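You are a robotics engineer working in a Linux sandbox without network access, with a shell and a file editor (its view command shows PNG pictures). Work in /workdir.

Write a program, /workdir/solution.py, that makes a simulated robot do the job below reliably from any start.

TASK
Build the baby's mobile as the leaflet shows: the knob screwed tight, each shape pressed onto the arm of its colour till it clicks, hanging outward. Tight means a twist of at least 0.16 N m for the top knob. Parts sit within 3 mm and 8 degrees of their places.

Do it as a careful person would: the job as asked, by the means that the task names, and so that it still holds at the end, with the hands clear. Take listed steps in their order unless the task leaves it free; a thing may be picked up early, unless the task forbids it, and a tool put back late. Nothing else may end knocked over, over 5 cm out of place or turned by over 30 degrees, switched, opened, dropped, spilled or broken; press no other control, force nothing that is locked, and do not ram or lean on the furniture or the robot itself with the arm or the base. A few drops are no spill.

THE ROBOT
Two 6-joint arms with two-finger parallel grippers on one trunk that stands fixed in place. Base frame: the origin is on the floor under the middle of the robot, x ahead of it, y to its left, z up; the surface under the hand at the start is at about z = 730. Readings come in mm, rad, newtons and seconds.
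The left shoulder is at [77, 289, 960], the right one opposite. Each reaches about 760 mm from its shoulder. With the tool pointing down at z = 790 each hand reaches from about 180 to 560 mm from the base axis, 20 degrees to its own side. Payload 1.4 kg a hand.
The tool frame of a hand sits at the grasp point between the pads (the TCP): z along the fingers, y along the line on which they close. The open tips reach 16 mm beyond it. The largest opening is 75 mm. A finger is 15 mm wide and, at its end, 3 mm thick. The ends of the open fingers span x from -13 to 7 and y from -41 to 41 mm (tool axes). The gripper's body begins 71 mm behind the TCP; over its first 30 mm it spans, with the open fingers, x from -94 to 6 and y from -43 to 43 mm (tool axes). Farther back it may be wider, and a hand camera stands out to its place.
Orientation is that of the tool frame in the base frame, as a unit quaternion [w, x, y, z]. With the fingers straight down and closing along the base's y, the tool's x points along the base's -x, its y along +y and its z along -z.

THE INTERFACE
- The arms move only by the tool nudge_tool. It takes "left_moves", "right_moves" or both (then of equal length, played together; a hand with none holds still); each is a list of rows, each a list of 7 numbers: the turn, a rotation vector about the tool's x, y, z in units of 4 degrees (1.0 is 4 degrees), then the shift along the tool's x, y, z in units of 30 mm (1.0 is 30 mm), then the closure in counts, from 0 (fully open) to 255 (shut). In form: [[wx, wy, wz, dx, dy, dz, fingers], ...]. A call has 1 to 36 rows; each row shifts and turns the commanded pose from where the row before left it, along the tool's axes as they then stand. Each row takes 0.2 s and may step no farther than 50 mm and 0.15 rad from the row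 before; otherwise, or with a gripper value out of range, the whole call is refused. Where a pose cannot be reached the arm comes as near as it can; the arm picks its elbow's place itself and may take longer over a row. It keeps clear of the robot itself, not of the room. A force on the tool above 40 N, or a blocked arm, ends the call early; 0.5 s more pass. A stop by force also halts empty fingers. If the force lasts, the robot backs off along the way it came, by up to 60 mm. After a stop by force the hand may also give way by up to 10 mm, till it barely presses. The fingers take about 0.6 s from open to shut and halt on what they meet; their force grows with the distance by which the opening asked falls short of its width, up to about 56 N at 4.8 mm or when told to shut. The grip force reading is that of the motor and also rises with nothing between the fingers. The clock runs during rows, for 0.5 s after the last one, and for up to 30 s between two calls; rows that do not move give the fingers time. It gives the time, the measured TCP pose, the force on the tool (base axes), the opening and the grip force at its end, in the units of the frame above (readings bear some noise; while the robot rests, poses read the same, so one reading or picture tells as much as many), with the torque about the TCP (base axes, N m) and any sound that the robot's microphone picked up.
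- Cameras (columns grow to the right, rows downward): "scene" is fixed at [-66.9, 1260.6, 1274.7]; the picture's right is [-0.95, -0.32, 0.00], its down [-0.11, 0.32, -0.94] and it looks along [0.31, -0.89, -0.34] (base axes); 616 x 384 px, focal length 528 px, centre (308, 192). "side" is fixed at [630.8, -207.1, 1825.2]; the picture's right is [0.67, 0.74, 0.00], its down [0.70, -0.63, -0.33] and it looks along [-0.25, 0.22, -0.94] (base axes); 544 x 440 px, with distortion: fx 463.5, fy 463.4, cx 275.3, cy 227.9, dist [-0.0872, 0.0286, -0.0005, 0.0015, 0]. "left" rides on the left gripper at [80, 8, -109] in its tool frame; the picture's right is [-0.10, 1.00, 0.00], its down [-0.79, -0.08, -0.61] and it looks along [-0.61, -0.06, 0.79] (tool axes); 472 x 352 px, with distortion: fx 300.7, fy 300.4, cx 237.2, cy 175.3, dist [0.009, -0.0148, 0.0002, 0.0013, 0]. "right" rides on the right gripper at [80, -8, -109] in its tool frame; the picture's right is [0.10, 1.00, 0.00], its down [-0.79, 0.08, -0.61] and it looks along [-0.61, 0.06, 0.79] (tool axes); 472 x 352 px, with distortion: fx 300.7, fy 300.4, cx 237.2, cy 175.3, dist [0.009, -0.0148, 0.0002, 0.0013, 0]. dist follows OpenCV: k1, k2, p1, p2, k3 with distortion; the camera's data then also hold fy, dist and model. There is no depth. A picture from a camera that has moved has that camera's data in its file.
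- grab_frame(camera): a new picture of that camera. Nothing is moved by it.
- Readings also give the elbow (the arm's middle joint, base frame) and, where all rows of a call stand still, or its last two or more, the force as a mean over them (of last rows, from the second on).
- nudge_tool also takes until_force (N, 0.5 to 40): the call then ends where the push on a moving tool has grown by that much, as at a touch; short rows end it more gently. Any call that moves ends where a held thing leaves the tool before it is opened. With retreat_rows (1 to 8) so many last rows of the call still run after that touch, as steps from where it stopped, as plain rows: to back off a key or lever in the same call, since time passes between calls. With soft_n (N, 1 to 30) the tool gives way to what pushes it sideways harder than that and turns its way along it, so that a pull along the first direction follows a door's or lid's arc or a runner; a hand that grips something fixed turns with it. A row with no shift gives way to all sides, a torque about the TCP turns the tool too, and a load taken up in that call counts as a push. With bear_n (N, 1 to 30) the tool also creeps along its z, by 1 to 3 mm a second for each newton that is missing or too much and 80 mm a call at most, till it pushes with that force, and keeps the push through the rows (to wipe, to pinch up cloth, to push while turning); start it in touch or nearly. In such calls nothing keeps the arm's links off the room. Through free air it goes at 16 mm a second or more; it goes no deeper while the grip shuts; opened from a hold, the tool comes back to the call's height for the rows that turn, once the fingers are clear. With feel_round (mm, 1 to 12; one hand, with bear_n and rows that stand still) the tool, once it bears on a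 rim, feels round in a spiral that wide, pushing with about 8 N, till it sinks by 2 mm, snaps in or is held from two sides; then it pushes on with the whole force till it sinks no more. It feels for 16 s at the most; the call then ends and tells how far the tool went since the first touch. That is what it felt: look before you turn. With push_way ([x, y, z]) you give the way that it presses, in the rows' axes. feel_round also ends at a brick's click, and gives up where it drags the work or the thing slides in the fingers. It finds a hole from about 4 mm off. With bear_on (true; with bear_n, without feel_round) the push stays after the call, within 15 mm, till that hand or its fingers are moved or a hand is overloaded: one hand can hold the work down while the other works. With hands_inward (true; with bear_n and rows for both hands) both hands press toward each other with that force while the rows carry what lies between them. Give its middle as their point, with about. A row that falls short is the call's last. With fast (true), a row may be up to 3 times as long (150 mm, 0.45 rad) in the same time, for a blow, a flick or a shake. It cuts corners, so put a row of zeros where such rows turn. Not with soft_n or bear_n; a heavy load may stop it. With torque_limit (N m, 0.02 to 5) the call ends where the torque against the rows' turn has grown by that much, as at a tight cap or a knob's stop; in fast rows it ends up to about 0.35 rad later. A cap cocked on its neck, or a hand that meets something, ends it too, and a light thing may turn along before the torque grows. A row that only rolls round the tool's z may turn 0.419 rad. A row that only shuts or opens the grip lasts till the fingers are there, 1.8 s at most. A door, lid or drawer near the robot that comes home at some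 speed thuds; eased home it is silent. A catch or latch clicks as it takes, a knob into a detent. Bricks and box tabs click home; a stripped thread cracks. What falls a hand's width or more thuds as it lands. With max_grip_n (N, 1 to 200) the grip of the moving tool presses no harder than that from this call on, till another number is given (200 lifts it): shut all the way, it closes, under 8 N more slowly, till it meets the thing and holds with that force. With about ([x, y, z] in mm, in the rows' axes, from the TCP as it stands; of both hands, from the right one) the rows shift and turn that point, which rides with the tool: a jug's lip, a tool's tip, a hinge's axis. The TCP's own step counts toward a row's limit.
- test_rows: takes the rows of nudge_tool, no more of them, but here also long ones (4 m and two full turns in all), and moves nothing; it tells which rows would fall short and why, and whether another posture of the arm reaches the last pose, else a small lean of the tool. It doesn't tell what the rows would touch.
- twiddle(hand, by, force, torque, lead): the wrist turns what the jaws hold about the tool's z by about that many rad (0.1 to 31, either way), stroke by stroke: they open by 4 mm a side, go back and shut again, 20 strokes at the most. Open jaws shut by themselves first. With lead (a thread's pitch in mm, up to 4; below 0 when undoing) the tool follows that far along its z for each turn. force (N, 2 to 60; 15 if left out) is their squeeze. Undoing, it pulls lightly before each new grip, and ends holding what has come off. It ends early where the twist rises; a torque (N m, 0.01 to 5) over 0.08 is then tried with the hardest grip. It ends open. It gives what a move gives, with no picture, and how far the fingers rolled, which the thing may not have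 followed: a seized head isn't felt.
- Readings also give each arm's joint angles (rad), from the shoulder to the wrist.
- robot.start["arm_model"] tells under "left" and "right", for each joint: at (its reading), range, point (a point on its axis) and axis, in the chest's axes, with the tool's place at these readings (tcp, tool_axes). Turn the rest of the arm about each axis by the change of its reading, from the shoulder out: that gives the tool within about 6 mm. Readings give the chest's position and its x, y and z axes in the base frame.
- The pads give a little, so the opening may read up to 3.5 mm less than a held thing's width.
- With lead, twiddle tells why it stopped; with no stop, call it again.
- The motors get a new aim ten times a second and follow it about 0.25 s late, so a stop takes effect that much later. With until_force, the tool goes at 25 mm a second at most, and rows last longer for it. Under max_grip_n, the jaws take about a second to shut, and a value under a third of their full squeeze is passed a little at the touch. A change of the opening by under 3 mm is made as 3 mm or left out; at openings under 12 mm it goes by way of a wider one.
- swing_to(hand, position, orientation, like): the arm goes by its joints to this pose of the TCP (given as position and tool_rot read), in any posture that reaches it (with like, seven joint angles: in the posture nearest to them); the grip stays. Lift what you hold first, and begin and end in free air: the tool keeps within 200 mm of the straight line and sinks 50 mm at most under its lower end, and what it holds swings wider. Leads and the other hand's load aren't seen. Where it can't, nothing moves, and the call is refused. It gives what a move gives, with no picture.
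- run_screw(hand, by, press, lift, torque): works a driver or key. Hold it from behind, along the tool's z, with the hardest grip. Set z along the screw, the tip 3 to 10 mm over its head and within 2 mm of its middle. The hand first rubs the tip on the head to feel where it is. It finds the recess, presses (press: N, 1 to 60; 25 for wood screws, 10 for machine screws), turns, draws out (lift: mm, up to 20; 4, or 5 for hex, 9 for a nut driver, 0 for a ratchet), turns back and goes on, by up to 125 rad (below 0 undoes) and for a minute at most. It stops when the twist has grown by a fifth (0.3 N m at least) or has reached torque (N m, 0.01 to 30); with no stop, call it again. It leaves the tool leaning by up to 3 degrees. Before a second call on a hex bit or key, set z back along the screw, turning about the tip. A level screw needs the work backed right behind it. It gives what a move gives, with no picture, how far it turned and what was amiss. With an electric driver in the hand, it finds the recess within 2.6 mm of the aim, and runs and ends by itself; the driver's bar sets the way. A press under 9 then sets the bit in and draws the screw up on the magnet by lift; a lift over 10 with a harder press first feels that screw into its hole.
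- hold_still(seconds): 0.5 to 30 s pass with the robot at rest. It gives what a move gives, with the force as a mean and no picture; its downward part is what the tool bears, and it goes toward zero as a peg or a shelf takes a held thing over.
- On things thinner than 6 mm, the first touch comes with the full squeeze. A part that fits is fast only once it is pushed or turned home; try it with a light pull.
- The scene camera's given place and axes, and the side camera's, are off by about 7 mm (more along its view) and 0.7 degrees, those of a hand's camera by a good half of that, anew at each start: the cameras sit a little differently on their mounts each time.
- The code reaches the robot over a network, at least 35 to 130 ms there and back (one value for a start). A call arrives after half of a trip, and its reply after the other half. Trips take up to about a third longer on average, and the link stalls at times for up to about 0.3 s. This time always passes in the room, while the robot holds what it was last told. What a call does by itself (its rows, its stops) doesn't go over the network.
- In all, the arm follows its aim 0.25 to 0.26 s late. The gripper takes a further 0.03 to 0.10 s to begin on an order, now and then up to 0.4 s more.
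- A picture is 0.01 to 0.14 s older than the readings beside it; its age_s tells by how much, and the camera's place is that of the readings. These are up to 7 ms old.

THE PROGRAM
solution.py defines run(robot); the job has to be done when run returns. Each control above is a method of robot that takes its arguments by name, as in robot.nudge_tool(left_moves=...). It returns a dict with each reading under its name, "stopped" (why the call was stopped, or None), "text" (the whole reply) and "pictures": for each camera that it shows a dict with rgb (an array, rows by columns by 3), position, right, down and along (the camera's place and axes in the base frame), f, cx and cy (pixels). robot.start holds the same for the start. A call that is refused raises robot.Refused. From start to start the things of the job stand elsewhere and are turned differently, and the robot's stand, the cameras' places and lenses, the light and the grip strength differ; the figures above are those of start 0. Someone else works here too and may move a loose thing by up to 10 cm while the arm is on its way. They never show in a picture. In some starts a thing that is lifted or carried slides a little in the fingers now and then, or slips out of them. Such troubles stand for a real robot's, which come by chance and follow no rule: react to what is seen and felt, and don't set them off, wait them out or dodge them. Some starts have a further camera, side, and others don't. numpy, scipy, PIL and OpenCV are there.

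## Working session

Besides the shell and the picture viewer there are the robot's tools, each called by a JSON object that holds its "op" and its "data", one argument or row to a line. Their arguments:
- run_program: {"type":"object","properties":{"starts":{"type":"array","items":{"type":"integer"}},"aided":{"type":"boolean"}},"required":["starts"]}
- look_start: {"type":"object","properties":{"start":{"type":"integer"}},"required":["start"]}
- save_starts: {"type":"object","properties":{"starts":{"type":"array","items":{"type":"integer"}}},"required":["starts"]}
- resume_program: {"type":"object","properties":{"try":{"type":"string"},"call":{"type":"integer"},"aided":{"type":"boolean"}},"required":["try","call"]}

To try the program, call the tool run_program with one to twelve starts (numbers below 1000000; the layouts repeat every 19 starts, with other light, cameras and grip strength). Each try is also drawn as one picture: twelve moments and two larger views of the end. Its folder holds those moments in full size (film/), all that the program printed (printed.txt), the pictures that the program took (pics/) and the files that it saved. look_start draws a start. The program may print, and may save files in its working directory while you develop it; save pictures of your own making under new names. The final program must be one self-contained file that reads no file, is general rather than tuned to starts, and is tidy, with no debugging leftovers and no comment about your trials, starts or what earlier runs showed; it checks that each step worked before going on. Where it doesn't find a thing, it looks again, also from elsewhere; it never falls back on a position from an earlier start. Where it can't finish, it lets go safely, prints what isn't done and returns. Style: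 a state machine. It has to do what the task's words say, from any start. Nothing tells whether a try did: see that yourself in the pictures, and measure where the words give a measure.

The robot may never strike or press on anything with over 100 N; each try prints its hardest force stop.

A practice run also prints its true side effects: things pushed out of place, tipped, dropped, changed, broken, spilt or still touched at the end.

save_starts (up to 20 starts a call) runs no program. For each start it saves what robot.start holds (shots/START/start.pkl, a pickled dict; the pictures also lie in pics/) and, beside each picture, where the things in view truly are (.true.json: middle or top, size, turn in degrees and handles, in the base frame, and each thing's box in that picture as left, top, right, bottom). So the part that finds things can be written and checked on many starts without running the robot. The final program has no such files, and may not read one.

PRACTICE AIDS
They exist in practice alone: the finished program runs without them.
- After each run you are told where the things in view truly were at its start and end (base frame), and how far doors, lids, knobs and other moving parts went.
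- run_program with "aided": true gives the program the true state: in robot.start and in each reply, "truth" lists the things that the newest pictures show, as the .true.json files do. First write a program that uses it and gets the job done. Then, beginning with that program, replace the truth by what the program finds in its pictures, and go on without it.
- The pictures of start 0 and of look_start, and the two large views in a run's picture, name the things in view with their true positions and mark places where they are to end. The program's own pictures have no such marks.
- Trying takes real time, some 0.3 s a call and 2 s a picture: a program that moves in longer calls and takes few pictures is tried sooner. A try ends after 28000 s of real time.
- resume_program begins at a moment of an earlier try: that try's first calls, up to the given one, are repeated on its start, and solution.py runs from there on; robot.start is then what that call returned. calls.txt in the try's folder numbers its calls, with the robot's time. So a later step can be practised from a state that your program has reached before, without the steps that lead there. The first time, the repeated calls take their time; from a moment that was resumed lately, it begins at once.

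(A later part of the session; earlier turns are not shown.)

```bash
cd /workdir; cat src/f_plan.py | head -c 29000
```

```text
# ---------------------------------------------------------------------------------------------------------------------
# Keeping clear

STAND = np.array([-300.0, -460.0, 790.0]), np.array([165.0, 460.0, 858.0])
LEVERS = np.array([700, 700, 520, 320, 260, 170])  # how far a joint may move any point of the arm, for each rad
POLE = np.array([(-44.0, 0.0, z) for z in range(880, 1300, 45)]), np.full(10, 46.0)
FAR, HEAP_RADIUS, SHOULDER_RADIUS, BODY_MARGIN = 60.0, 110.0, 62.0, 8.0


class Pieces:
    """A union of convex pieces, each given by its corners."""

    def __init__(self, pieces):
        planes = [np.unique(ConvexHull(corners).equations.round(3), axis=0) for corners in pieces]
        self.corners, self.planes = np.concatenate(pieces), np.concatenate(planes)
        self.starts = np.cumsum([0] + [len(each) for each in planes[:-1]])

    def distance(self, points):
        return np.maximum.reduceat(self.planes[:, :3] @ points.T + self.planes[:, 3:], self.starts).min(0)


def build_gripper():
    sections = finger_sections(0, 1)
    sections[-1][:, 2] = FINGER_REACH
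    root = np.concatenate([sections[0], sections[0] - (0, 0, 14), sections[1]])
    finger = Pieces([np.concatenate(sections[2:]), np.concatenate(sections[1:3]) - (3, 0, 0), root])
    camera = put(frame((66, 0, -114), LEFT * 38 * DEGREE), box(-13, 13, -19, 19, -13, 13))
    body = [box(-95, 7, -44, 44, -109, -70), put(shift(-44), cylinder(31, -200, -90, 8)), camera,
            box(-20, 66, -12, 12, -126, -110)]
    return finger, Pieces([solid[0] for solid in body])


FINGER_PIECES, BODY_PIECES = build_gripper()


def finger_distance(points, opening):
    """How far points of the tool frame are from the fingers."""
    return FINGER_PIECES.distance(np.column_stack([points[:, 0], np.abs(points[:, 1]) - opening / 2, points[:, 2]]))


def gripper_distance(points, opening):
    return np.minimum(finger_distance(points, opening), BODY_PIECES.distance(points) - BODY_MARGIN)


def gripper_corners(opening):
    finger = FINGER_PIECES.corners + (0, opening / 2, 0)
    return np.concatenate([finger, finger * (1, -1, 1), BODY_PIECES.corners])


GRIPPER_BALLS = np.array([(0, 18, 8, 22), (0, -18, 8, 22), (-15, 0, -35, 40), (-44, 0, -85, 62), (-44, 0, -165, 52),
                          (66, 0, -114, 34)], float)
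CAMERA_BALL = np.array([70.0, 0, -116, 42])  # the robot keeps this much room between its camera and itself


def link_balls(points, axes, sign):
    """Centres of balls that cover an arm from its shoulder to its wrist, and their radii."""
    lines = [np.linspace(points[k], points[k + 1], count, endpoint=False) for k, count in ((1, 5), (2, 6), (3, 2))]
    centres = np.vstack(lines + [points[4], points[4] + 55 * sign * axes[4]])
    return centres, np.array([55.0] * 9 + [48.0] * 2 + [42.0] * 4)


def arms_gap(world, joints):
    """Roughly how far the two arms are apart, each at the readings given for its side."""
    balls = []
    for side, sign in SIDES.items():
        points, axes, tool = world.chain(side, joints[side])
        links = np.column_stack(link_balls(points, axes, sign))
        balls.append(np.vstack([links, np.column_stack([carried(tool, GRIPPER_BALLS[:, :3]), GRIPPER_BALLS[:, 3]])]))
    return (norm(balls[0][:, None, :3] - balls[1][:, :3], axis=2) - balls[0][:, 3:] - balls[1][:, 3]).min()


class Obstacles:
    """All that one arm has to keep clear of, with what it holds; poses may put things elsewhere, or nowhere."""

    def __init__(self, world, side, poses=None, other_arm=True):
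        self.world, self.side = world, side
        poses = {name: world.pose(name) for name in world.things()} | (poses or {})
        clouds, balls = [np.zeros((1, 3))], [POLE]
        for centre in world.clutter:
            room = [norm(world.middle(name) - centre) - 75 for name in PARTS if world.loose(name)]
            balls.append((centre[None], [min(room + [HEAP_RADIUS])]))
        for name, pose in poses.items():
            holder = world.parent[world.root(name)] if name in world else None
            if pose is not None and holder != side and (other_arm or holder is None):
                shell = MODELS[name].shell
                clouds.append(carried(pose, shell[shell[:, 2] > 1] if name == "board" else shell))
        held = [carried(world.relative(side, name), MODELS[name].shell[::len(MODELS[name].shell) // 250 + 1])
                for name in world.things() if world.parent[world.root(name)] == side]
        self.load = np.concatenate(held) if held else None
        if other_arm:
            other = OTHER[side]
            points, axes, tool = world.chain(other, world.joints[other])
            clouds.append(carried(tool, gripper_model(round(world.opening[other])).shell))
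            balls += [link_balls(points, axes, SIDES[other]),
                      (carried(tool, np.array([(66.0, 0, -114), (20, 0, -118), (-82, 0, -100)])), np.array([24.0, 20, 25]))]
        self.points = np.concatenate(clouds)
        self.tree = cKDTree(self.points)
        self.centres, self.radii = (np.concatenate(column) for column in zip(*balls))

    def off_ground(self, points):
        return points[:, 2] - self.world.ground(points)

    def off_fixed(self, points):
        """Distance from the robot's stand, from clutter and from the other arm's links."""
        stand = norm(np.maximum(np.maximum(STAND[0] - points, points - STAND[1]), 0), axis=1)
        return np.minimum(stand, (norm(points[:, None] - self.centres, axis=2) - self.radii).min(1))

    def roomy(self, tools):
        """A quick and rough test of many poses of the tool: whether the gripper may be clear there."""
        centres = (GRIPPER_BALLS[:, :3] @ tools[:, :3, :3].transpose(0, 2, 1) + tools[:, None, :3, 3]).reshape(-1, 3)
        room = np.minimum(self.tree.query(centres, distance_upper_bound=70)[0], self.off_ground(centres))
        return (np.minimum(room, self.off_fixed(centres)).reshape(-1, len(GRIPPER_BALLS)) > GRIPPER_BALLS[:, 3]).all(1)

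    def gaps(self, joints, opening, tool=None):
        """The least gaps of the gripper to the ground, of the gripper to things, of the rest of the arm and of its load."""
        points, axes, at_joints = self.world.chain(self.side, joints)
        tool = at_joints if tool is None else tool
        corners = carried(tool, gripper_corners(opening))
        near = carried(inverse(tool), self.points)
        near = near[(np.abs(near - (-8, 0, -92)) < np.array([92, 65, 108]) + FAR / 2 + BODY_MARGIN).all(1)]
        gripper = min(gripper_distance(near, opening).min(initial=FAR / 2),
                      (gripper_distance(carried(inverse(tool), self.centres), opening) - self.radii).min())
        centres, radii = link_balls(points, axes, SIDES[self.side])
        links = np.minimum(self.tree.query(centres, distance_upper_bound=120)[0], self.off_ground(centres))
        links = np.minimum(links, self.off_fixed(centres)) - radii
        shoulder = np.vstack([centres[:4], points[0] - 60 * UP])
        own = gripper_distance(carried(inverse(tool), shoulder), opening).min() - SHOULDER_RADIUS
        camera = self.off_fixed(carried(tool, CAMERA_BALL[None, :3]))[0] - CAMERA_BALL[3]
        rest, load = min(links[1:].min(), self.off_fixed(corners).min(), own, camera), FAR
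        if self.load is not None:
            held = carried(tool, self.load)
            load = min(self.tree.query(held, distance_upper_bound=FAR)[0].min(), self.off_ground(held).min(),
                       self.off_fixed(held).min(), norm(held[::5, None] - shoulder, axis=2).min() - SHOULDER_RADIUS)
        return np.array([self.off_ground(corners).min(), gripper, rest, load])

    def spare(self, joints, opening, margins):
        """By how much the gaps exceed these margins."""
        return (self.gaps(joints, opening) - margins).min() if leeway(joints) > -0.03 else -FAR

    def free(self, start, end, opening, margins):
        """Whether the joints can go straight from start to end."""
        length, done = LEVERS @ np.abs(end - start) + 1e-6, 0.0
        while done < length:
            spare = self.spare(start + (end - start) * done / length, opening, margins)
            if spare < 0:
                return False
            done += 1.6 * (spare + max(2.0, 0.7 * margins.min()))
        return True

    def route(self, start, end, opening, margin=14.0):
        """Waypoints in joint space from start to end, or None. Two trees grow toward each other, then get pruned."""
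        margins = np.minimum(margin, np.minimum(self.gaps(start, opening), self.gaps(end, opening)) - 1)
        if self.free(start, end, opening, margins):
            return [start, end]
        trees = [[[start]], [[end]]]
        for attempt in range(700):
            growing, other = trees[attempt % 2], trees[1 - attempt % 2]
            aim = start + (end - start) * RANDOM.uniform(-0.1, 1.1) + (0, -0.25, -0.1, 0.2, 0, 0)
            aim = np.clip(aim + RANDOM.normal(0, 0.15 + attempt % 260 / 400, 6), LOWEST + 0.05, HIGHEST - 0.05)
            branch = min(growing, key=lambda path: LEVERS @ np.abs(path[-1] - aim))
            for part in (1, 0.4, 0.15):
                tip = branch[-1] + part * (aim - branch[-1])
                if self.spare(tip, opening, margins) > 0 and self.free(tip, branch[-1], opening, margins):
                    growing.append(branch + [tip])
                    partner = min(other, key=lambda path: LEVERS @ np.abs(path[-1] - tip))
                    if self.free(tip, partner[-1], opening, margins):
                        path = growing[-1] + partner[::-1]
                        return self.pruned(path if attempt % 2 == 0 else path[::-1], opening, margins)
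                    break
        return None

    def pruned(self, path, opening, margins):
        for _ in range(2):
            fine = np.concatenate([np.linspace(a, b, 3, endpoint=False) for a, b in zip(path, path[1:])] + [path[-1:]])
            path, k = [fine[0]], 0
            while k < len(fine) - 1:
                k = next((j for j in range(len(fine) - 1, k + 1, -1) if self.free(fine[k], fine[j], opening, margins)), k + 1)
                path.append(fine[k])
            path = path[::-1]
        return path


# ---------------------------------------------------------------------------------------------------------------------
# Grasps

# A pinch is a frame with its y along the fingers' line. Only with a firm one can a part be put on its seat. Its skew
# tells how far the part lies toward the tip of one finger.
Pinch = namedtuple("Pinch", "pose width cost firm skew", defaults=(0.0, True, 0.0))
Grasps = namedtuple("Grasps", "tools widths points costs firm")
FINGER_PLAY = 5.0  # how far each finger stands off a thing before and after it is gripped
# Where on the pads the pinched point may lie (x and z in the tool frame), and a cost.
PAD_POINTS = [(0, 7, 0), (0, 10, 0.1), (0.5, 12.5, 0.2), (3, 9, 0.3), (3, 12.5, 0.4), (-2.5, 12.5, 0.4)]


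def kind(name):
    return "arm" if name in ARMS else "shape" if name in SHAPES else name


def plate_pinches(shape):
    """Pinches across a shape's plate whose width hardly changes if the fingers are a little off."""
    corners = np.array(plate_outline(shape))
    outline = np.linspace(corners, np.roll(corners, 1, 0), 20).reshape(-1, 2)
    outline = np.column_stack([np.full(len(outline), PLATE_X), outline])
    for azimuth in range(0, 360, 15):
        pose = frame(outline.mean(0)) @ spin(AHEAD, azimuth)
        _, along, aside = carried(inverse(pose), outline).T
        for offset in (0, -4, 4, -8, 8):
            bands = [along[np.abs(aside - offset - error) < 6.5] for error in (-2.5, 0, 2.5)]
            before, (low, high), after = np.array([(band.min(), band.max()) for band in bands])
            if np.abs(after - before).max() < 2.2:
                for tilt in (0, -12, 12):
                    middle = pose @ shift(0, (low + high) / 2, offset) @ spin(UP, tilt)
                    yield Pinch(middle, high - low + abs(tilt) / 30, 0.5 + abs(tilt) / 60, False, abs(tilt) * (high - low) / 115)
                break


def pinches_of(name):
    def level(point, azimuths, *rest):
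        return [Pinch(frame(point) @ spin(UP, azimuth - 90), *rest) for azimuth in azimuths]

    if name == "mast":
        return [pinch for z in (70, 95, 120, 145) for width, start, cost in ((20.1, 0, 0), (23.2, 30, 0.3))
                for pinch in level((0, 0, z), range(start, 360, 60), width, cost + abs(z - 95) / 80)]
    if name in ARMS:
        bar = [pinch for x in (34, -34, 60, -60, 85, -85)
               for pinch in level((x, 0, 6), (90, 270), 17.8, abs(x) / 85, abs(x) < 40)]
        return level((0, 0, 6), (60, 120, 240, 300), 32.4) + bar
    if name in SHAPES:
        cap = [pinch for turn in (0, -20, 20, -40, 40) for pinch in level((0, 0, 9), (90 + turn, 270 + turn), 18, abs(turn) / 60)]
        ends = [Pinch(shift(z=CAP_HEIGHT / 2) @ spin(AHEAD, turn), CAP_HEIGHT, 0.5, False) for turn in (-90, 90)]
        stem = [pinch for z in (0, -10, -20) for turn, width in ((0, 5.6), (-22, 7.6), (22, 7.6))
                for pinch in level((PLATE_X, 0, z), (90 + turn, 270 + turn), width, 0.5 + abs(turn) / 30, False)]
        return cap + ends + stem + list(plate_pinches(name))
    height, width = {"foot": (36, 44.4), "disc": (5.5, 52), "knob": (12, 29.2)}[name]
    return level((0, 0, height), range(0, 360, 15), width)


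def off_bar(name, tool, width):
    """How far the fingers that hold a shape stay from the bar under its cap, which would take the push meant for it."""
    edges = np.array([(x, y, 0) for x in range(-30, 11, 2) for y in (-9, 9)] + [(10, y, 0) for y in range(-8, 9, 2)])
    return finger_distance(carried(inverse(tool), edges), width - 3).min() if name in SHAPES else FAR


@lru_cache(maxsize=None)
def grasps_of(name):
    """The tool's poses in the part's frame at which only the pads touch it."""
    shell, found = MODELS[name].shell[::2], []
    for pinch in pinches_of(name):
        for pitch in range(0, 360, 10):
            for x, z, pad_cost in PAD_POINTS if pinch.firm else ((0, 10, 0), (0.5, 13, 0.15), (0.5, 15.5, 0.6)):
                tool = pinch.pose @ spin(LEFT, pitch) @ shift(-x, 0, pinch.skew - z)
                near = carried(inverse(tool), shell)
                if BODY_PIECES.distance(near[::3]).min() > 6 and all(
                        finger_distance(near, pinch.width + extra).min() > 0.3 for extra in (1.6, 2 * FINGER_PLAY)):
                    firm = pinch.firm and off_bar(name, tool, pinch.width) > 2.8
                    found.append((tool, pinch.width, pinch.pose[:3, 3], pinch.cost + pad_cost, firm))
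    return Grasps(*(np.array(column) for column in zip(*found)))


def posture_cost(joints):
    """Grows as the joints near their limits; infinite beyond them."""
    room = leeway(joints)
    return np.where(room > 0.05, 0.08 / np.maximum(room, 0.05), np.inf)


def tilt_cost(name, tools, seated):
    """How little these poses of the tool suit a part that lies about, or one that is on its seat."""
    lean = np.arccos(np.clip(-tools[:, 2, 2], -1, 1))
    if name == "knob" and seated:
        # A lean toward the camera's side brings the wrist near the thread's axis, which allows long strokes.
        return np.where((tools[:, 2, 0] < 0.01) & (lean < 0.8), 2 * np.abs(lean - 0.35), np.inf)
    return lean ** 2 * (0.15 if seated and kind(name) in ("mast", "shape") else 0.7)


# ---------------------------------------------------------------------------------------------------------------------
# Where the parts go

SIXTHS = [spin(UP, 60 * k) for k in range(6)]
STACK_TOP = MAST_SHOULDER + DISC_HEIGHT + 3 * ARM_HEIGHT
THREAD_START = STUD_TOP - 4.5
LIFT = 35.0
# A part's pose on its parent, and how far above that it first meets the guide and is clear of all.
Seat = namedtuple("Seat", "parent pose entry rise")
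Place = namedtuple("Place", "pose rise seat", defaults=(LIFT, None))


def seats_of(world, name):
    if name == "mast":
        return [Seat("foot", shift(z=BOSS_TOP - SOCKET_DEPTH) @ turn, SOCKET_DEPTH, SOCKET_DEPTH + 15) for turn in SIXTHS]
    if name == "knob":
        return [Seat("mast", shift(z=THREAD_START) @ spin(UP, yaw), 4.5, 16) for yaw in range(0, 360, 45)]
    if name in SHAPES:
        arm = next(arm for arm in ARMS if SHAPES[name] in ARMS[arm])
        return [Seat(arm, spin(UP, 180 * ARMS[arm].index(SHAPES[name])) @ shift(PIN_RADIUS, 0, BAR_TOP), PIN_TOP - BAR_TOP, 22)]
    height, turns = MAST_SHOULDER, SIXTHS
    if name in ARMS:
        level = list(ARMS).index(name)
        height += DISC_HEIGHT + level * ARM_HEIGHT
        if level:
            turns = [SIXTHS[(round(yaw_of(world.value[list(ARMS)[0]]) / 60) + level) % 6]]
    return [Seat("mast", shift(z=height) @ turn, SPIGOT_TOP - height, STUD_TOP - height + 12) for turn in turns]


def goals_of(world, name):
    return [Place(world.pose(seat.parent) @ seat.pose, seat.rise, seat) for seat in seats_of(world, name)]


CELL = 5.0
FLOOR_PLAN = np.stack(np.meshgrid(np.arange(100, 900, CELL), np.arange(-800, 800, CELL), [BOARD_Z], indexing="ij"), -1)[:, :, 0]


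def off_edge(world, points):
    """How far inside the board's edge points lie."""
    return (BOARD_HALF - np.abs(carried(inverse(world.pose("board")), points)[..., :2])).min(-1)


def off_things(world, names, points):
    """How far points are from these things, as seen from above."""
    shells = [carried(world.pose(name), MODELS[name].shell) for name in names if name in world]
    shells = np.concatenate([shell[shell[:, 2] > BOARD_Z + 1] if name == "board" else shell
                             for name, shell in zip(names, shells)] + [np.zeros((1, 3))])
    return cKDTree(shells[:, :2]).query(points[..., :2], distance_upper_bound=300)[0]


def crowding(world, name, sites):
    """By how much a loose part is too near each site: for the foot to stand there, or for a hand to take the part."""
    reach = {"mast": 0, "disc": 110}.get(name, 175)
    distance = norm((sites - world.pose(name)[:3, 3])[..., :2], axis=-1)
    return np.maximum(FOOT_RADIUS + 14 - off_things(world, [name], sites), reach - distance)


def choose_site(world):
    """A place for the foot that both hands reach well, and from which few parts have to be cleared."""
    sites = FLOOR_PLAN[(FLOOR_PLAN[..., 0] >= 305) & (off_edge(world, FLOOR_PLAN) > FOOT_RADIUS - 10)]
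    left, right = (norm((sites - shoulder)[:, :2], axis=1) for shoulder in SHOULDERS.values())
    cost = 1.5 * np.maximum(0, left - 355) + np.maximum(0, right - 420)
    cost += 3 * np.maximum(0, 175 - off_things(world, ["board"], sites))
    for name in PARTS[1:]:
        if name in world:
            too_near = crowding(world, name, sites)
            cost += 100 * (too_near > -4) + 0.3 * np.clip(too_near + 25, 0, 25)
    return sites[cost.argmin()]


def resting_places(world, name, site, rests, count=200):
    """Some poses in which a part can be put down on the board, each with a cost that grows as it gets hemmed in."""
    others = [other for other in world.things() if world.root(other) != name]
    room = np.minimum(off_things(world, others, FLOOR_PLAN), 30 + 3 * (off_edge(world, FLOOR_PLAN) - 12))
    room = np.minimum(room, norm((FLOOR_PLAN - site)[..., :2], axis=-1) - (FOOT_RADIUS if name == "mast" else 140))
    spots = FLOOR_PLAN[::3, ::3][(room[::3, ::3] > 20) & (FLOOR_PLAN[::3, ::3, 0] > 230)]
    model, found = MODELS[name], []
    for rest in [rest for rest in rests if not lies_oddly(name, rest)] or rests:
        centre = carried(rest, model.mass_centre)
        change = 0.6 * (rest[2, :3] @ world.pose(name)[2, :3] < 0.9 and name != "mast")
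        for yaw in range(0, 360, 20) if centre[2] < 25 or len(rests) == 1 else ():
            pose = spin(UP, yaw) @ shift(-centre[0], -centre[1]) @ rest
            cells = ((spots[:, None] + carried(pose, model.cloud[:60]) - FLOOR_PLAN[0, 0])[..., :2] / CELL).round().astype(int)
            least = room[cells[..., 0].clip(0, len(room) - 1), cells[..., 1].clip(0, room.shape[1] - 1)].min(1)
            for k in np.flatnonzero(least > 13):
                cost = change + 14 / min(least[k], 60) + norm(spots[k, :2] - (350, 0)) / 900
                found.append((cost + RANDOM.uniform(0, 1.5), cost, spots[k], pose))
    return [(cost, Place(frame(spot) @ pose)) for _, cost, spot, pose in sorted(found, key=lambda entry: entry[0])[:count]]


# ---------------------------------------------------------------------------------------------------------------------
# Choosing a hand and a grasp

Transfer = namedtuple("Transfer", "side grasp width point firm goal cost")
BACK_OFF = 45.0  # how far along its fingers a hand comes in to a grasp, and leaves it
GRASP_GAPS = np.array([0.3, 1.5, 8, -FAR])
DETOUR_COST = 1.5
STROKE_STEP = 7.5  # degrees
PAD = np.array([-1.0, 0, 8])  # the middle of the pads in the tool frame


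class Planner:
    """Plans how a part gets from where it is to one of some places. If it is held, its grasp is the only one."""

    def __init__(self, world, name, held_by=None, shunned=()):
        self.world, self.name, self.start = world, name, Place(world.pose(name))
        self.grasps, self.sides, self.margins = grasps_of(name), list(SIDES), GRASP_GAPS
        if held_by:
            tool = inverse(world.value[name])
            only = tool, held_by.width, held_by.point, 0.0, held_by.firm and off_bar(name, tool, held_by.width) > 0.7
            self.grasps = Grasps(*(np.array([entry]) for entry in only))
            self.start, self.sides, self.margins = None, [held_by.side], GRASP_GAPS - 1.5
        gone = dict.fromkeys([name] + world.children(name))
        self.obstacles = {side: Obstacles(world, side, gone, other_arm=False) for side in self.sides}
        self.extras = {side: self.grasps.costs + sum(self.likeness(earlier) for earlier in shunned if earlier.side == side)
                       for side in self.sides}
        self.known = {}

    def likeness(self, transfer):
        return np.exp(-(norm(self.grasps.tools[:, :3, :3] - transfer.grasp[:3, :3], axis=(1, 2)) / 0.6) ** 2)

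    def costs(self, side, place):
        """For each grasp, how awkward it is at a place, by the arm's reach and the ground, till clear tells more."""
        if place is None:
            return np.zeros(1)
        key = side, place.pose.tobytes()
            tools = place.pose @ self.grasps.tools
            lowest = (tools[:, 2, :3] @ gripper_corners(0).T).min(1) + tools[:, 2, 3]
            lowest -= np.abs(tools[:, 2, 1]) * (self.grasps.widths / 2 + FINGER_PLAY)
            above = lowest - self.world.ground(carried(place.pose, MODELS[self.name].cloud[:60])).max()
            cost = np.select([above > 1.6, above > 0.3, above > -10], [0, 0.2, 1], np.inf)
            cost += tilt_cost(self.name, tools, place.seat) + np.where(self.grasps.firm | (not place.seat), 0, np.inf)
            tools = tools[np.isfinite(cost)]
            ways = [tools, shift(z=place.rise + 5) @ tools, tools @ shift(z=-BACK_OFF)]
            if self.name == "knob" and place.seat:
                ways += [turned(tools, spin(UP, -degrees), place.pose[:3, 3]) for degrees in (45, 90)]
            cost[np.isfinite(cost)] += posture_cost(self.world.rough_joints(side, np.stack(ways))).max(0)
            self.known[key] = cost, set()
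        return self.known[key][0]

    def clear(self, side, place, k):
        """Whether a grasp's cost is final. If not, it is raised as the hand is hemmed in there, on its way in or up."""
        costs = self.costs(side, place)
        if place is None or k in self.known[side, place.pose.tobytes()][1]:
            return True
        self.known[side, place.pose.tobytes()][1].add(k)
        tool, opening = place.pose @ self.grasps.tools[k], self.grasps.widths[k] + 2 * FINGER_PLAY
        ways = [way for part in (1, 0.3, 0.65) for way in (tool @ shift(z=-part * BACK_OFF), shift(z=part * place.rise) @ tool)]
        least = FAR
        if place.seat and self.name in SHAPES and not self.can_press(side, tool, opening):
            costs[k] = np.inf
            return False
        for each in [tool] + ways:
            gaps = self.obstacles[side].gaps(self.world.rough_joints(side, each), opening, each) - self.margins
            if not gaps.min() >= 0:
                costs[k] = np.inf
                return False
            least = min(least, gaps[1], gaps[2])
        costs[k] += max(0, 1 - least / 4)
        return least >= 4

    def can_press(self, side, tool, opening):
        """Whether the robot accepts the command with which the tool presses down firmly at this pose."""
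        joints = self.world.rough_joints(side, tool)
        joints = joints + self.world.give(side, joints, -20 * UP)
        return leeway(joints) > 0.03 and self.obstacles[side].gaps(joints, opening)[2] > self.margins[2] - 5

    def estimate(self, start, goals):
        """The best transfer as far as is known: its cost, hand, goal and grasp."""
        options = [(self.extras[side] + self.costs(side, start) + self.costs(side, goal), side, goal)
                   for side in self.sides for goal in goals]
        costs, side, goal = min(options, key=lambda option: option[0].min())
        return costs.min(), side, goal, costs.argmin()

    def transfer(self, start, goals, dearest=np.inf):
        while True:
            cost, side, goal, k = self.estimate(start, goals)
            if cost >= dearest:
                return None
            if self.clear(side, start, k) and self.clear(side, goal, k):
                tool, width, point, _, firm = (column[k] for column in self.grasps)
                return Transfer(side, tool, width, point, firm, goal, cost)

    def detour(self, rests, goals, dearest=np.inf):
        """The transfer to the resting place from which the part goes on best, or, with no goals, to the best one."""
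        def bound(cost, place):
            return cost + self.estimate(self.start, [place])[0] + (self.estimate(place, goals)[0] if goals else 0)

        queue = sorted(((bound(*rest), k) for k, rest in enumerate(rests)), reverse=True)
        best = None
        for _ in range(150):
            if not queue or queue[-1][0] >= dearest - 0.2:
                break
            k = queue.pop()[1]
            cost, place = rests[k]
            first = bound(cost, place) < dearest and self.transfer(self.start, [place], dearest - cost)
            second = first and goals and self.transfer(place, goals, dearest - cost - first.cost)
            if second or (first and not goals):
                dearest = cost + first.cost + (second.cost if second else 0)
                best = first._replace(cost=dearest)
        return best

    def as_held(self):
        """The pose in which a held part, turned as it is, has come down to the plane z = 0, or its fingers have."""
        pose, corners = self.world.pose(self.name), gripper_corners(self.grasps.widths[0] + 2 * FINGER_PLAY)
        points = np.concatenate([MODELS[self.name].verts, carried(self.grasps.tools[0], corners)])
        return shift(z=1 - carried(pose, points)[:, 2].min()) @ pose

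    def plan(self, goals, site):
        """The next transfer on the way to one of the goals, or None. With no goals, the part is just put aside."""
        direct = self.transfer(self.start, goals) if goals else None
        if (goals and self.name == "foot") or (direct and (self.start is None or direct.cost < 4)):
            return direct
        rests = resting_places(self.world, self.name, site, MODELS[self.name].rests())
        if self.start is None:
            return self.detour(rests, []) or self.detour(resting_places(self.world, self.name, site, [self.as_held()]), [])
        return self.detour(rests, goals, direct.cost - DETOUR_COST if direct else np.inf) or direct


def moved_foot(world, pose):
    """The world as it would be with the foot, and all that is on it, at another pose."""
    trial = copy.copy(world)
    trial.value = world.value | {"foot": pose}
    return trial


def plan_shapes(world, names, shunned):
    """How far to turn the mobile first, and the shape and transfer that come next; None if there is no way."""
    def plans(turn, names, dearest):
        trial, found = moved_foot(world, world.pose("foot") @ spin(UP, -turn)), {}
        for name in names:
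            planner, goals = Planner(trial, name, shunned=shunned[name]), goals_of(trial, name)
            found[name] = planner.transfer(planner.start, goals, dearest) if dearest else planner.plan(goals, site)
        return {name: plan for name, plan in found.items() if plan}

    site = world.pose("foot")[:3, 3]
    for some, dearest, step in [(names, 2.0, 20), (names, 3.5, 20)] + [([name], None, 60) for name in names]:
        options = [plans(0, some, dearest)]
        if not options[0]:
            options += [plans(turn, some, dearest) for turn in range(step, 360, step)]
        worth = np.array([sum(1 / (1 + plan.cost) for plan in option.
```

```bash
cd /workdir; cat src/f_plan.py | tail -c +29001; sed -n 334,364p src/i_job.py
```

```text
values()) for option in options])
        # A turn that suits its neighbours too is safe from a few degrees of error.
        k = np.argmax(np.where(worth > 0, 2 * worth + np.roll(worth, 1) + np.roll(worth, -1), 0))
        if options[k]:
            return wrapped(step * k), *min(options[k].items(), key=lambda item: item[1].cost)
    return None


def stroke_from(world, side, axis, tool, degrees, back_off, least=0.04):
    """The tool's poses as it turns clockwise about a frame's z, by these degrees or as far as the arm can follow.

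    From each of them the hand can back off by some mm, and its joints keep the least leeway.
    """
    angles = np.copysign(STROKE_STEP, degrees) * np.arange(round(abs(degrees) / STROKE_STEP) + 1)
    tools = axis @ np.array([spin(UP, -angle) for angle in angles]) @ inverse(axis) @ tool
    joints = world.rough_joints(side, np.stack([tools, tools @ shift(z=-back_off)]))
    smooth = np.abs(np.diff(joints[0], axis=0, prepend=joints[0, :1])).max(1) < 0.35
    return tools[np.cumprod((leeway(joints[0]) > least + 0.03) & (leeway(joints[1]) > least) & smooth) > 0]


def plan_stroke(world, centre, azimuths, degrees, back_off):
    """The hand that gets farthest in a stroke about a frame's z, and its pose with the pads on the frame's origin."""
    options = []
    for side, lean, azimuth in product(SIDES, (0, 10, 20, 30), azimuths):
        tool = centre @ spin(UP, azimuth) @ spin(LEFT, 180 - lean) @ frame(-PAD)
        stroke = stroke_from(world, side, centre, tool, degrees, back_off, 0.09)
        if len(stroke):
            room = leeway(world.rough_joints(side, stroke)).min(initial=0.5)
            options.append((len(stroke) - abs(lean - 15) / 20 + 4 * room, side, tool))
    return max(options, key=lambda option: option[0])[1:] if options else (None, None)
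    def watch(self, point, rise=0.7, distances=(230, 400), **options):
        """Brings the other hand to where it sees a point from the side."""
        other = self.hand.other
        other.open()
        way = unit((SHOULDERS[other.side] - point) * (1, 1, 0)) + rise * UP
        joints = other.vantage(point, distances, way, 70, **options)
        log('vantage', joints)
        other.travel(PARKED if joints is None else joints, polite=True)

    def watch_seat(self):
        seat, ends = self.plan.goal.seat, (self.over_goal(0), self.over_goal(0) @ shift(z=-BACK_OFF))
        self.watch(carried(self.goal_pose(), seat.entry * UP), avoid=[self.weakest()[0]], through=(self.part, seat.parent),
                   others=[self.hand.reach(end) for end in ends])

    def check_seat(self):
        if self.plan.goal.seat.parent not in self.world or norm(between(self.plan.goal.pose, self.goal_pose())[:3]) > 35:
            self.world.sure.discard("foot")
            raise Setback("its seat has moved")
        if "foot" not in self.world.sure and self.part != "mast":
            raise Setback("its seat isn't where it was")

    def check_fit(self, jolt):
        """Looks at the part and its seat with both cameras, after a touch that may have shifted both by this much."""
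        pivot = adjoint(inverse(self.world.value[self.part]) @ shift(z=8))[:, 4] * 3 * DEGREE
        self.world.loosen(self.part, jolt ** 2 * (spread(0.5, 0.5, 0.5, 0.5) + np.outer(pivot, pivot)))
        if self.part != "mast":
            self.world.loosen("mast", jolt ** 2 * 4 * WOBBLE)
        if self.part in SHAPES:
            self.world.loosen(self.plan.goal.seat.parent, jolt ** 2 * spread(0, 0, 0.3, 0.7))
        sights = self.check_load(), self.hand.other.look()
        if any(sight.confirms() for sight in sights):
```

```bash
cd /workdir; cat src/g_move.py; cat dev/wrap.py
```

```text
# ---------------------------------------------------------------------------------------------------------------------
# Moving

# How far each joint trails its command while it moves, and how far it stands off it on average.
LAG = np.array([1.0, 4.0, 2.0, 9.0, 10.0, 12.0]) / 1000
DROOP = np.array([0.0, 0.0, -4.0, 0.0, 0.0, 0.0]) / 1000
MOST_DROOP = np.array([8, 22, 22, 40, 40, 30]) / 1000
SHAKE = np.array([2, 8, -8, -25, 25, 25]) / 1000
ROW_GRAIN = np.array([0.1] * 3 + [0.01 * DEGREE] * 3)  # the robot rounds each row to this
VIEW_RISE = -17  # degrees by which a camera looks past its target, so that the fingers don't hide it
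PARKED = np.array([-0.35, -0.1, 1.65, 1.5, np.pi / 2, 0])


class Setback(Exception):
    """A step has gone wrong, and the state machine has to take stock."""


class Cell:
    """The robot's two hands and what they know of the world."""

    def __init__(self, robot):
        self.robot, self.world, self.clicked = robot, World(), False
        self.take(robot.start)
        self.hands = {side: Hand(self, side) for side in SIDES}

    def listen(self, reply):
        self.clicked |= any(word in str(reply.get("heard")) for word in ("snap", "click"))
        return reply

    def take(self, reply):
        self.reply = self.listen(reply)
        for side in SIDES:
            self.world.read(side, arm_joints(side, self.read_pose(side)), max(0.0, reply[side + "_opening"]))

    def read_pose(self, side):
        w, x, y, z = self.reply[side + "_tool_rot"]
        return frame(self.reply[side + "_position"], Rotation.from_quat([x, y, z, w]).as_matrix())


class Hand:
    def __init__(self, cell, side):
        self.cell, self.world, self.side = cell, cell.world, side
        self.command, self.closure, self.heading, self.droop = cell.read_pose(side), 0, np.zeros(6), DROOP
        self.astray = False

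    @property
    def other(self):
        return self.cell.hands[OTHER[self.side]]

    @property
    def pose(self):
        return self.world.pose(self.side)

    @property
    def joints(self):
        return self.world.joints[self.side]

    @property
    def opening(self):
        return self.world.opening[self.side]

    @property
    def force(self):
        reply = self.cell.reply
        return np.array(reply.get(self.side + "_mean force", reply[self.side + "_force"]), float)

    @property
    def torque(self):
        return np.array(self.cell.reply[self.side + "_wrist_torque"], float)

    def command_for(self, joints):
        return tool_pose(self.side, np.clip(joints, LOWEST + 0.005, HIGHEST - 0.005))

    def play(self, poses, pace=45.0, rest=1, **options):
        """Sends the command straight from pose to pose, by some mm a row at most, and lets it rest for some rows."""
        if self.astray:
            self.resync()
        command, rows = self.command, []
        for pose in poses or [command]:
            change, start = between(command, pose), command
            count = int(max(norm(change[:3]), 320 * norm(change[3:])) / pace) + 1
            for k in range(1, count + 1):
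                step = (between(command, start @ untwist(change * k / count)) / ROW_GRAIN).round() * ROW_GRAIN
                rows.append([*(step[3:] / (4 * DEGREE)).tolist(), *(step[:3] / 30).tolist(), self.closure])
                command = command @ untwist(step)
        rows += [[0] * 6 + [self.closure]] * rest
        for first in range(0, len(rows), 36):
            reply = self.cell.robot.nudge_tool(**{self.side + "_moves": rows[first:first + 36]}, **options)
            self.cell.take(reply)
            trouble = reply["stopped"] or next((reply[key] for key in reply if "out of reach" in key), None)
            if trouble:
                self.command, self.astray = self.cell.read_pose(self.side), True
                raise Setback(f"the {self.side} hand was stopped: {trouble}")
        self.command = command

    def resync(self):
        """After a call that has moved the command by an unknown amount, sets it anew to where the hand is."""
        self.droop, self.astray = DROOP, False
        self.command = tool_pose(self.side, np.clip(self.joints + DROOP, LOWEST + 0.02, HIGHEST - 0.02))
        x, y, z, w = Rotation.from_matrix(self.command[:3, :3]).as_quat().tolist()
        with suppress(self.cell.robot.Refused):
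            self.cell.take(self.cell.robot.swing_to(hand=self.side, position=self.command[:3, 3].tolist(), orientation=[w, x, y, z],
                                                    like=self.cell.reply[self.side + "_joint angles"]))

    def aim(self, joints, coming_from):
        """The command with which the joints come to rest at these readings."""
        self.heading = np.where(np.abs(joints - coming_from) > LAG / 2, np.sign(joints - coming_from), self.heading)
        return joints + self.droop + 0.8 * LAG * self.heading

    def learn(self, gain=0.5):
        """After a move through free air, notes how far the joints stand off their command."""
        offset = arm_joints(self.side, self.command) - self.joints - 0.8 * LAG * self.heading
        if not (np.abs(offset) < 2 * MOST_DROOP + 0.02).all():
            self.astray = True
            raise Setback(f"the {self.side} hand hasn't followed its command")
        self.droop = np.clip(self.droop + gain * (offset - self.droop), -MOST_DROOP, MOST_DROOP)

    def reach(self, pose):
        joints = self.world.joints_for(self.side, pose)
        if leeway(joints) < -0.03:
            raise Setback(f"out of the {self.side} hand's reach")
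        return joints

    def make_room(self, joints, gap=90):
        """Parks the other hand, if it is empty and this one would come near it at these readings."""
        if not self.world.children(self.other.side) and arms_gap(self.world, self.world.joints | {self.side: joints}) < gap:
            self.other.travel(PARKED, polite=True)

    def travel(self, joints, margin=14.0, polite=False):
        """Goes to these joint readings by a route that keeps clear of everything; if polite, the other hand stays."""
        if not polite:
            self.make_room(joints)
        path = Obstacles(self.world, self.side).route(self.joints, joints, self.opening, margin)
        if path is None and not polite and not self.world.children(self.other.side):
            self.other.travel(PARKED, polite=True)
            path = Obstacles(self.world, self.side).route(self.joints, joints, self.opening, margin / 2)
        if path is None:
            raise Setback(f"no way for the {self.side} hand")
        path = [arm_joints(self.side, self.command)] + path[1:-1] + [self.aim(joints, path[-2])]
        pace = 60 if self.world.children(self.side) else 85
        poses = []
        for start, end in zip(path, path[1:]):
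            parts = np.linspace(0, 1, int(max(2, LEVERS @ np.abs(end - start) / pace)) + 1)[1:]
            eased = 0.5 * parts + 0.25 * (1 - np.cos(np.pi * parts))
            poses += [self.command_for(start + (end - start) * part) for part in eased]
        self.play(poses, rest=2)
        self.learn()

    def line(self, pose, pace=12.0, free=True):
        """Goes straight to a true pose; free tells that nothing will be touched there."""
        self.play([self.command_for(self.aim(self.reach(pose), self.joints))], pace)
        if free:
            self.learn()

    def push(self, pose, force, point, pace=3.0):
        """Gives the command with which the tool, held up at this true pose, pushes with a force at one of its points."""
        joints = self.reach(pose)
        self.heading = np.zeros(6)
        self.play([self.command_for(joints + self.droop + self.world.give(self.side, joints, force, point))], pace, rest=2)

    def sweep(self, poses, force=np.zeros(3), fast=False):
        """Goes through some true poses without a stop, pushing with a force."""
        path = [self.joints] + [self.reach(pose) for pose in poses]
        commands = [self.command_for(self.aim(end, start) + self.world.give(self.side, end, force))
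                    for start, end in zip(path, path[1:])]
        self.play(commands, 135 if fast else 45, rest=2, fast=fast)

    def miss(self, pose, point):
        """How far a point of the tool frame is from where a true pose has it."""
        return carried(pose, np.asarray(point, float)) - carried(self.pose, np.asarray(point, float))

    def settle(self, pose, point, within, tries):
        """Shakes the joints free of their friction and corrects the command, till a point of the tool is in place."""
        self.heading = np.zeros(6)
        for attempt in range(tries):
            joints = self.reach(pose) + self.droop
            self.play([self.command_for(joints + SHAKE * (-1) ** k * (1 - k / 8)) for k in range(9)], rest=0)
            if self.force[2] > 12:
                raise Setback(f"the {self.side} hand rests on something")
            self.learn(0.4 if attempt else 0.7)
            log('   settle', self.miss(pose, point))
            if norm(self.miss(pose, point) * (1, 1, 0.4)) < within:
                break

    def shove(self, way, point):
        """Shifts a point of the tool frame by the first three joints alone, as the wrist's friction would lead it astray."""
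        points, axes, tool = self.world.chain(self.side, self.joints)
        change = np.linalg.solve(np.cross(axes[:3], carried(tool, point) - points[:3]).T, way)
        self.play([self.command_for(arm_joints(self.side, self.command) + np.append(change, np.zeros(3)))])

    def withdraw(self):
        """If the hand is close to something, takes a load up, or empty fingers back, by the way that frees it best."""
        obstacles, start, back = Obstacles(self.world, self.side), self.pose, -self.pose[:3, 2]

        def gaps(way):
            joints = self.world.joints_for(self.side, frame(way) @ start)
            return obstacles.gaps(joints, self.opening).clip(None, 14) if leeway(joints) > 0 else np.full(4, -FAR)

        now = obstacles.gaps(self.joints, self.opening).clip(None, 14)
        directions = (UP, unit(3 * UP + back)) if self.world.children(self.side) else (back, UP, unit(back + UP))
        ways = [length * direction for direction in directions for length in (45, 30, 20)]
        ways = [way for way in ways if all((gaps(part * way) > np.minimum(now, 3) - 1)[:3].all() for part in (0.3, 0.65, 1))]
        if ways and now.min() < 14:
            self.line(frame(max(ways, key=lambda way: gaps(way).sum().round())) @ start, 6)

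    def set_down(self):
        """Lowers the load till it or the hand is about to touch what lies under it."""
        obstacles, start = Obstacles(self.world, self.side), self.pose
        depth = 0
        while obstacles.spare(self.world.joints_for(self.side, shift(z=-depth - 2) @ start), self.opening, 0.5) > 0:
            depth += 2
        self.line(shift(z=-depth) @ start, 8, free=False)

    def open(self, opening=FULL_OPENING):
        closure = int(np.clip(round(255 * (1 - opening / FULL_OPENING)), 0, 255))
        if closure != self.closure:
            self.closure = closure
            self.play([])

    def grip(self, newtons=200):
        self.closure = 255
        self.play([], rest=4, max_grip_n=newtons)

    def sight(self):
        reply = self.cell.listen(self.cell.robot.grab_frame(camera=self.side))
        return Sight(self.world, self.side, reply["pictures"][self.side])

    def look(self):
        sight = self.sight()
        sight.study()
        return sight

    def vantage(self, targets, distances, direction=UP, within=60, avoid=(), through=(), others=()):
        """Joint readings from which the camera has a clear view of some points, or None.

        The view comes from near one direction and across those to avoid. The things named in through may be in its way.
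        The arm stays well away from the other one, as it stands and at the readings in others.
        """
        world, targets = self.world, np.atleast_2d(targets)
        ways = RANDOM.normal(size=(40000, 3))
        ways /= norm(ways, axis=1, keepdims=True)
        ways = ways[ways @ unit(direction) > np.cos(within * DEGREE)][:6000]
        rolls = np.cross(ways, RANDOM.normal(size=ways.shape))
        rolls /= norm(rolls, axis=1, keepdims=True)
        lengths = RANDOM.uniform(*distances, len(ways))
        eyes = np.tile(np.eye(4), (len(ways), 1, 1))
        eyes[:, :3] = np.stack([rolls, np.cross(rolls, ways), -ways, targets.mean(0) + ways * lengths[:, None]], 2)
        tools = eyes @ spin(AHEAD, VIEW_RISE) @ inverse(world.value[self.side, "camera"])
        joints = world.rough_joints(self.side, tools)
        cost = (posture_cost(joints) + np.abs(np.nan_to_num(joints) - self.joints) @ LEVERS / 1500
                + 1.5 * lengths / distances[0] + np.arccos(ways @ unit(direction)) / (within * DEGREE))
        for way in avoid:
            cost += 4 * np.maximum(0, np.abs(ways @ unit(way)) - 0.35)
        obstacles, screens = Obstacles(world, self.side), Obstacles(world, self.side, dict.fromkeys(through))
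        order = np.argsort(cost)[:np.isfinite(cost).sum()]
        order = order[obstacles.roomy(tools[order])]
        for k in order[:400]:
            lines = np.linspace(targets, eyes[k, :3, 3], 40)[3:-4].reshape(-1, 3)
            if screens.tree.query(lines, distance_upper_bound=8)[0].min() > 7 and screens.off_fixed(lines).min() > 5:
                gap = min(arms_gap(world, {self.side: joints[k], self.other.side: each}) for each in (self.other.joints, *others))
                if gap > 50 and obstacles.spare(joints[k], self.opening, np.array([20, 20, 22, 20])) > 0:
                    return world.joints_for(self.side, tools[k])
        return None


# ======================================================= development wrapper (not part of the final program)
import base64, io, pickle, time, zlib, traceback, enum
np.set_printoptions(precision=2, suppress=True, linewidth=200)
TRUE={'foot':'weighted foot','mast':'mobile mast','disc':'hub disc','knob':'top knob','board':'green project board','leaflet':'baby mobile leaflet'}
TRUE.update({n:n.replace('/',' and ') for n in ARMS});TRUE.update({n:f'{c} hanging {n}' for n,c in SHAPES.items()})
class _P(pickle.Pickler):
    def persistent_id(self,o):
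        if isinstance(o,type) and globals().get(o.__name__) is o: return ('cls',o.__name__)
        if isinstance(o,enum.Enum): return ('enum',type(o).__name__,o.name)
        if isinstance(o,Dev): return ('robot',)
        return None
class _U(pickle.Unpickler):
    def persistent_load(self,p):
        return globals()[p[1]] if p[0]=='cls' else globals()[p[1]][p[2]] if p[0]=='enum' else globals().get('DEV')
def dumps(o):
    f=io.BytesIO();_P(f,4).dump(o);return zlib.compress(f.getvalue(),1)
def loads(b): return _U(io.BytesIO(zlib.decompress(b))).load()
def mstr(m): return 'None' if m is None else 's%.2f f%.2f c%.2f x%.0f L%.0f sh%.2f'%m[3:9]
class Dev:
    def __init__(self,robot,n=0):
        self.r,self.n,self.start,self.Refused=robot,n,robot.start,robot.Refused
        self.lines=[];self.pics=open('pics.pkl','wb');self.calls=[];self.truth={};self.t0=time.time();self.clock=0;self.job=None
    def __getattr__(self,name):
        f=getattr(self.r,name)
        def call(**kw):
            self.n+=1
            try: o=f(**kw)
            except self.Refused as e:
                log('REFUSED',name,e);raise
            self.clock=o.get('clock',self.clock)
            for t in o.get('truth') or []: self.truth[t['name']]=t
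            self.calls.append((self.n,name,kw,{k:v for k,v in o.items() if k!='pictures'}))
            extra=[l for l in o.get('text','').split('\n') if not l.startswith(('left','right','clock','chest','truth','stops so far'))]
            extra+=[f'{k}: {o[k]}' for k in o if k.startswith(('left ','right ')) and 'allow a turn' not in k]
            if name!='grab_frame' and any(extra): log('  ',name,' | '.join(extra)[:400])
            return o
        return call
def log(*a):
    DEV.lines.append(f'[{DEV.n} {DEV.clock:.0f}s] '+' '.join(str(x) for x in a))
def say(*a):
    log(*a);_print(DEV.lines[-1])
_print=print
def errors(w,names=None):
    T=DEV.truth
    if TRUE['board'] not in T or 'board' not in w: return ''
    B=T[TRUE['board']];G=frame((*B['centre'][:2],739),UP*B['yaw']*DEGREE)@inverse(w.pose('board'))
    return '; '.join(f"{n} {(carried(G@w.pose(n),MODELS[n].middle)-T[TRUE[n]]['centre']).round().astype(int)}" for n in names or w.things() if n in w and TRUE[n] in T and n!='board')
_sight_init=Sight.__init__
def _init(self,world,side,shot):
    self.number=DEV.n
    pickle.dump((DEV.n,side,dumps(world),{k:v for k,v in shot.items() if k!='rgb'},cv2.imencode('.png',np.asarray(shot['rgb']))[1],dict(DEV.truth)),DEV.pics);DEV.pics.flush()
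    _sight_init(self,world,side,shot)
_study=Sight.study
def _st(self,*a,**k):
    had=set(self.world.things());t=time.process_time();_study(self,*a,**k);now=set(self.world.things())
    log(f'look#{self.number}',self.side,'%.1fs'%(time.process_time()-t),' '.join(f"{n.split('/')[0]}:{m.support:.2f}/{m.surprise:.0f}" for n,m in self.matches.items()),
        *[f'| MISS {n} {mstr(m)}' for n,m in self.missed.items()],*[f'| FOUND {n}' for n in now-had],*[f'| FORGOT {n}' for n in had-now])
def full(n):
    t=DEV.truth.get(TRUE[n]);return t and (n[:6],[int(x) for x in t['centre']],t['yaw'],t['tilt'])
def run(robot):
    global DEV,print
    print=say
    Sight.__init__=_init;Sight.study=_st
    DEV=Dev(robot);cks={}
    try:
        if RESUME and robot.start['clock']>1:
            js=[(n,loads(base64.b64decode(b))) for n,b in RESUME]
            DEV.n,job=min(js,key=lambda e:sum(norm(np.array(e[1].cell.reply[s+'_position'])-robot.start.get(s+'_position',0)) for s in SIDES)+abs(e[1].cell.reply['clock']-robot.start['clock'])/20)
            job.cell.clicked=False;job.cell.take(robot.start)
        else: job=Job(DEV)
        DEV.job=job
        if 'prelude' in globals(): prelude(job)
        if 'experiment' in globals() and RESUME and not EXP_AT: experiment(job)
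        else:
          while job.state is not None:
            if EXP_AT and EXP_AT(job):
                if 'experiment' in globals(): experiment(job)
                break
            log('==',job.state.name,job.part,'real %.0f cpu %.0f'%(time.time()-DEV.t0,time.process_time()),*([] if job.state.name not in ('PICK','LAY') else [job.plan.side,'cost %.1f w %.0f'%(job.plan.cost,job.plan.width),'seat' if job.plan.goal.seat else job.plan.goal.pose[:2,3].round(),'lean %.0f/%.0f'%tuple(np.degrees(np.arccos(-(T@job.plan.grasp)[2,2])) for T in (job.world.pose(job.part),job.plan.goal.pose))]))
            job.step();cks[DEV.n]=dumps(job);open('log.txt','w').write('\n'.join(DEV.lines)+'\n')
            if sum(job.setbacks.values())>STOP_AFTER: break
        cks[DEV.n]=dumps(job)
        log(errors(job.world))
    except Exception as e:
        say(traceback.format_exc()[-900:])
        try: cks[DEV.n]=dumps(job)
        except Exception: pass
    finally:
        _print('calls',DEV.n,'clock %.0f'%DEV.clock,'real %.0f'%(time.time()-DEV.t0),'cpu %.0f'%time.process_time())
        open('log.txt','w').write('\n'.join(DEV.lines)+'\n');pickle.dump(cks,open('cks.pkl','wb'));pickle.dump(DEV.calls,open('calls.pkl','wb'));DEV.pics.close()
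RESUME=[]
EXP_AT=None
STOP_AFTER=8
```

```bash
cd /workdir; cat > mkfinal.py <<'EOF'
#!/usr/bin/env python3
"""mkfinal.py : builds the final solution.py (no dev logging)"""
import glob,re
s=''.join(open(f).read().rstrip('\n')+'\n\n\n' for f in sorted(glob.glob('src/[a-z]_*.py')))
s=''.join(l for l in s.splitlines(True) if not re.match(r'\s*log\(',l))
s+='''def run(robot):
    job = Job(robot)
    while job.state:
        job.step()
'''
open('solution.py','w').write(s);compile(s,'solution.py','exec')
print(len(s.splitlines()),'lines;',sum(len(l)>130 for l in s.splitlines()),'over 130;', 'log(' in s.replace('np.log(',''))
EOF
chmod +x mkfinal.py; ./mkfinal.py; grep -n "log(" solution.py; cat dev/r.sh; cat dev/p3.py; cat dev/lib.py 2>/dev/null | head -60; ./lg 045_start18 | tail -30
```

```text
2678 lines; 2 over 130; False
#!/bin/bash
# r.sh script args : run dev script on top of the sources
cd /workdir; f=$1; shift; t=/tmp/t_$(basename $f)_$$.py; cat src/[a-z]_*.py dev/wrap.py dev/dbg.py $f > $t; OMP_NUM_THREADS=1 OPENBLAS_NUM_THREADS=1 python3 $t "$@"
exec(open('dev/plib.py').read())
from collections import defaultdict
c=spread(1,1,1,1)
def do(w,n,p,out,t):
    s=w.pose(n);lean=lambda T:np.degrees(np.arccos(-(T@p.grasp)[2,2]))
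    out.append(f"{n[:4]}{'' if p.goal.seat else '>(%.0f,%.0f)'%tuple(p.goal.pose[:2,3])}:{p.side[0]}{p.cost:.1f}/{lean(s):.0f}/{lean(p.goal.pose):.0f}"+('' if time.time()-t<8 else f'[{time.time()-t:.0f}s]'))
    if p.goal.seat: w.add(n,p.goal.seat.parent,p.goal.seat.pose if n!='knob' else shift(z=STACK_TOP),c)
    else: w.add(n,None,p.goal.pose,c)
def move(w,n,site,goals_of,out):
    for hop in range(3):
        t=time.time();goals=goals_of();p=Planner(w,n).plan(goals,site)
        if p is None: out.append(f'{n[:6]}:FAIL');return False
        do(w,n,p,out,t)
        if p.goal.seat is not None or n=='foot' or not goals: return True
for L in map(int,sys.argv[1:]):
    w=world_of(L);site=choose_site(w);out=[]
    for n in PARTS[1:]:
        if n in w and crowding(w,n,site)>0: move(w,n,site,lambda:[],out)
    move(w,'foot',site,lambda:[Place(frame(site)@spin(UP,30*k)) for k in range(12)],out)
    for n in PARTS[1:7]:
        if n not in w or not move(w,n,site,lambda:goals_of(w,n),out):
            if n not in w: out.append(n[:4]+':?')
            s=seats_of(w,n)[0];w.add(n,s.parent,s.pose,c)
    out.append('\n    ')
    for _ in range(14):
        left=[n for n in SHAPES if n in w and w.parent[n] is None]
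        if not left: break
        t=time.time();r=plan_shapes(w,left,defaultdict(list))
        if r is None: out.append(f'FAIL{left}');break
        if r[0]: out.append(f'T{r[0]}');w.value['foot']=w.value['foot']@spin(UP,-r[0])
        do(w,r[1],r[2],out,t)
    print(L,site[:2],' '.join(out),flush=True)
[771 1475s] == CHOOSE moon real 2336 cpu 233
[771 1475s] == LOCATE moon real 2336 cpu 233
[773 1477s] == CHOOSE moon real 2338 cpu 234
[773 1477s] choose (moon): no grasp in reach
[773 1477s] == RECOVER moon real 2352 cpu 245
[775 1490s] == CHOOSE moon real 2360 cpu 245
[775 1490s] == LOCATE moon real 2360 cpu 245
[777 1493s] == CHOOSE moon real 2363 cpu 245
[777 1493s] choose (moon): no grasp in reach
[777 1493s] == RECOVER moon real 2378 cpu 257
[779 1506s] == CHOOSE moon real 2387 cpu 257
[779 1506s] == LOCATE moon real 2387 cpu 257
[781 1508s] == CHOOSE moon real 2389 cpu 257
[781 1508s] choose (moon): no grasp in reach
[781 1508s] == RECOVER moon real 2405 cpu 269
[783 1522s] == CHOOSE moon real 2415 cpu 270
[783 1522s] == LOCATE moon real 2415 cpu 270
[785 1524s] == CHOOSE moon real 2418 cpu 270
[785 1524s] choose (moon): no grasp in reach
[785 1524s] == RECOVER moon real 2435 cpu 282
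[787 1538s] == CHOOSE moon real 2445 cpu 282
[787 1538s] == LOCATE moon real 2445 cpu 282
[789 1544s] == CHOOSE moon real 2450 cpu 282
[789 1544s] choose (moon): no grasp in reach
[789 1544s] == RECOVER moon real 2463 cpu 294
[791 1558s] == CHOOSE moon real 2471 cpu 294
[791 1558s] == LOCATE moon real 2471 cpu 294
[793 1559s] == CHOOSE moon real 2473 cpu 295
[793 1559s] choose (moon): no grasp in reach
[793 1559s] leaflet [-22 1 1]; foot [ 1 -1 0]; mast [0 0 0]; disc [ 0 -7 10]; knob [0 0 1]; yellow/blue arm [0 0 0]; pink/teal arm [0 1 1]; orange/purple arm [0 0 1]
```

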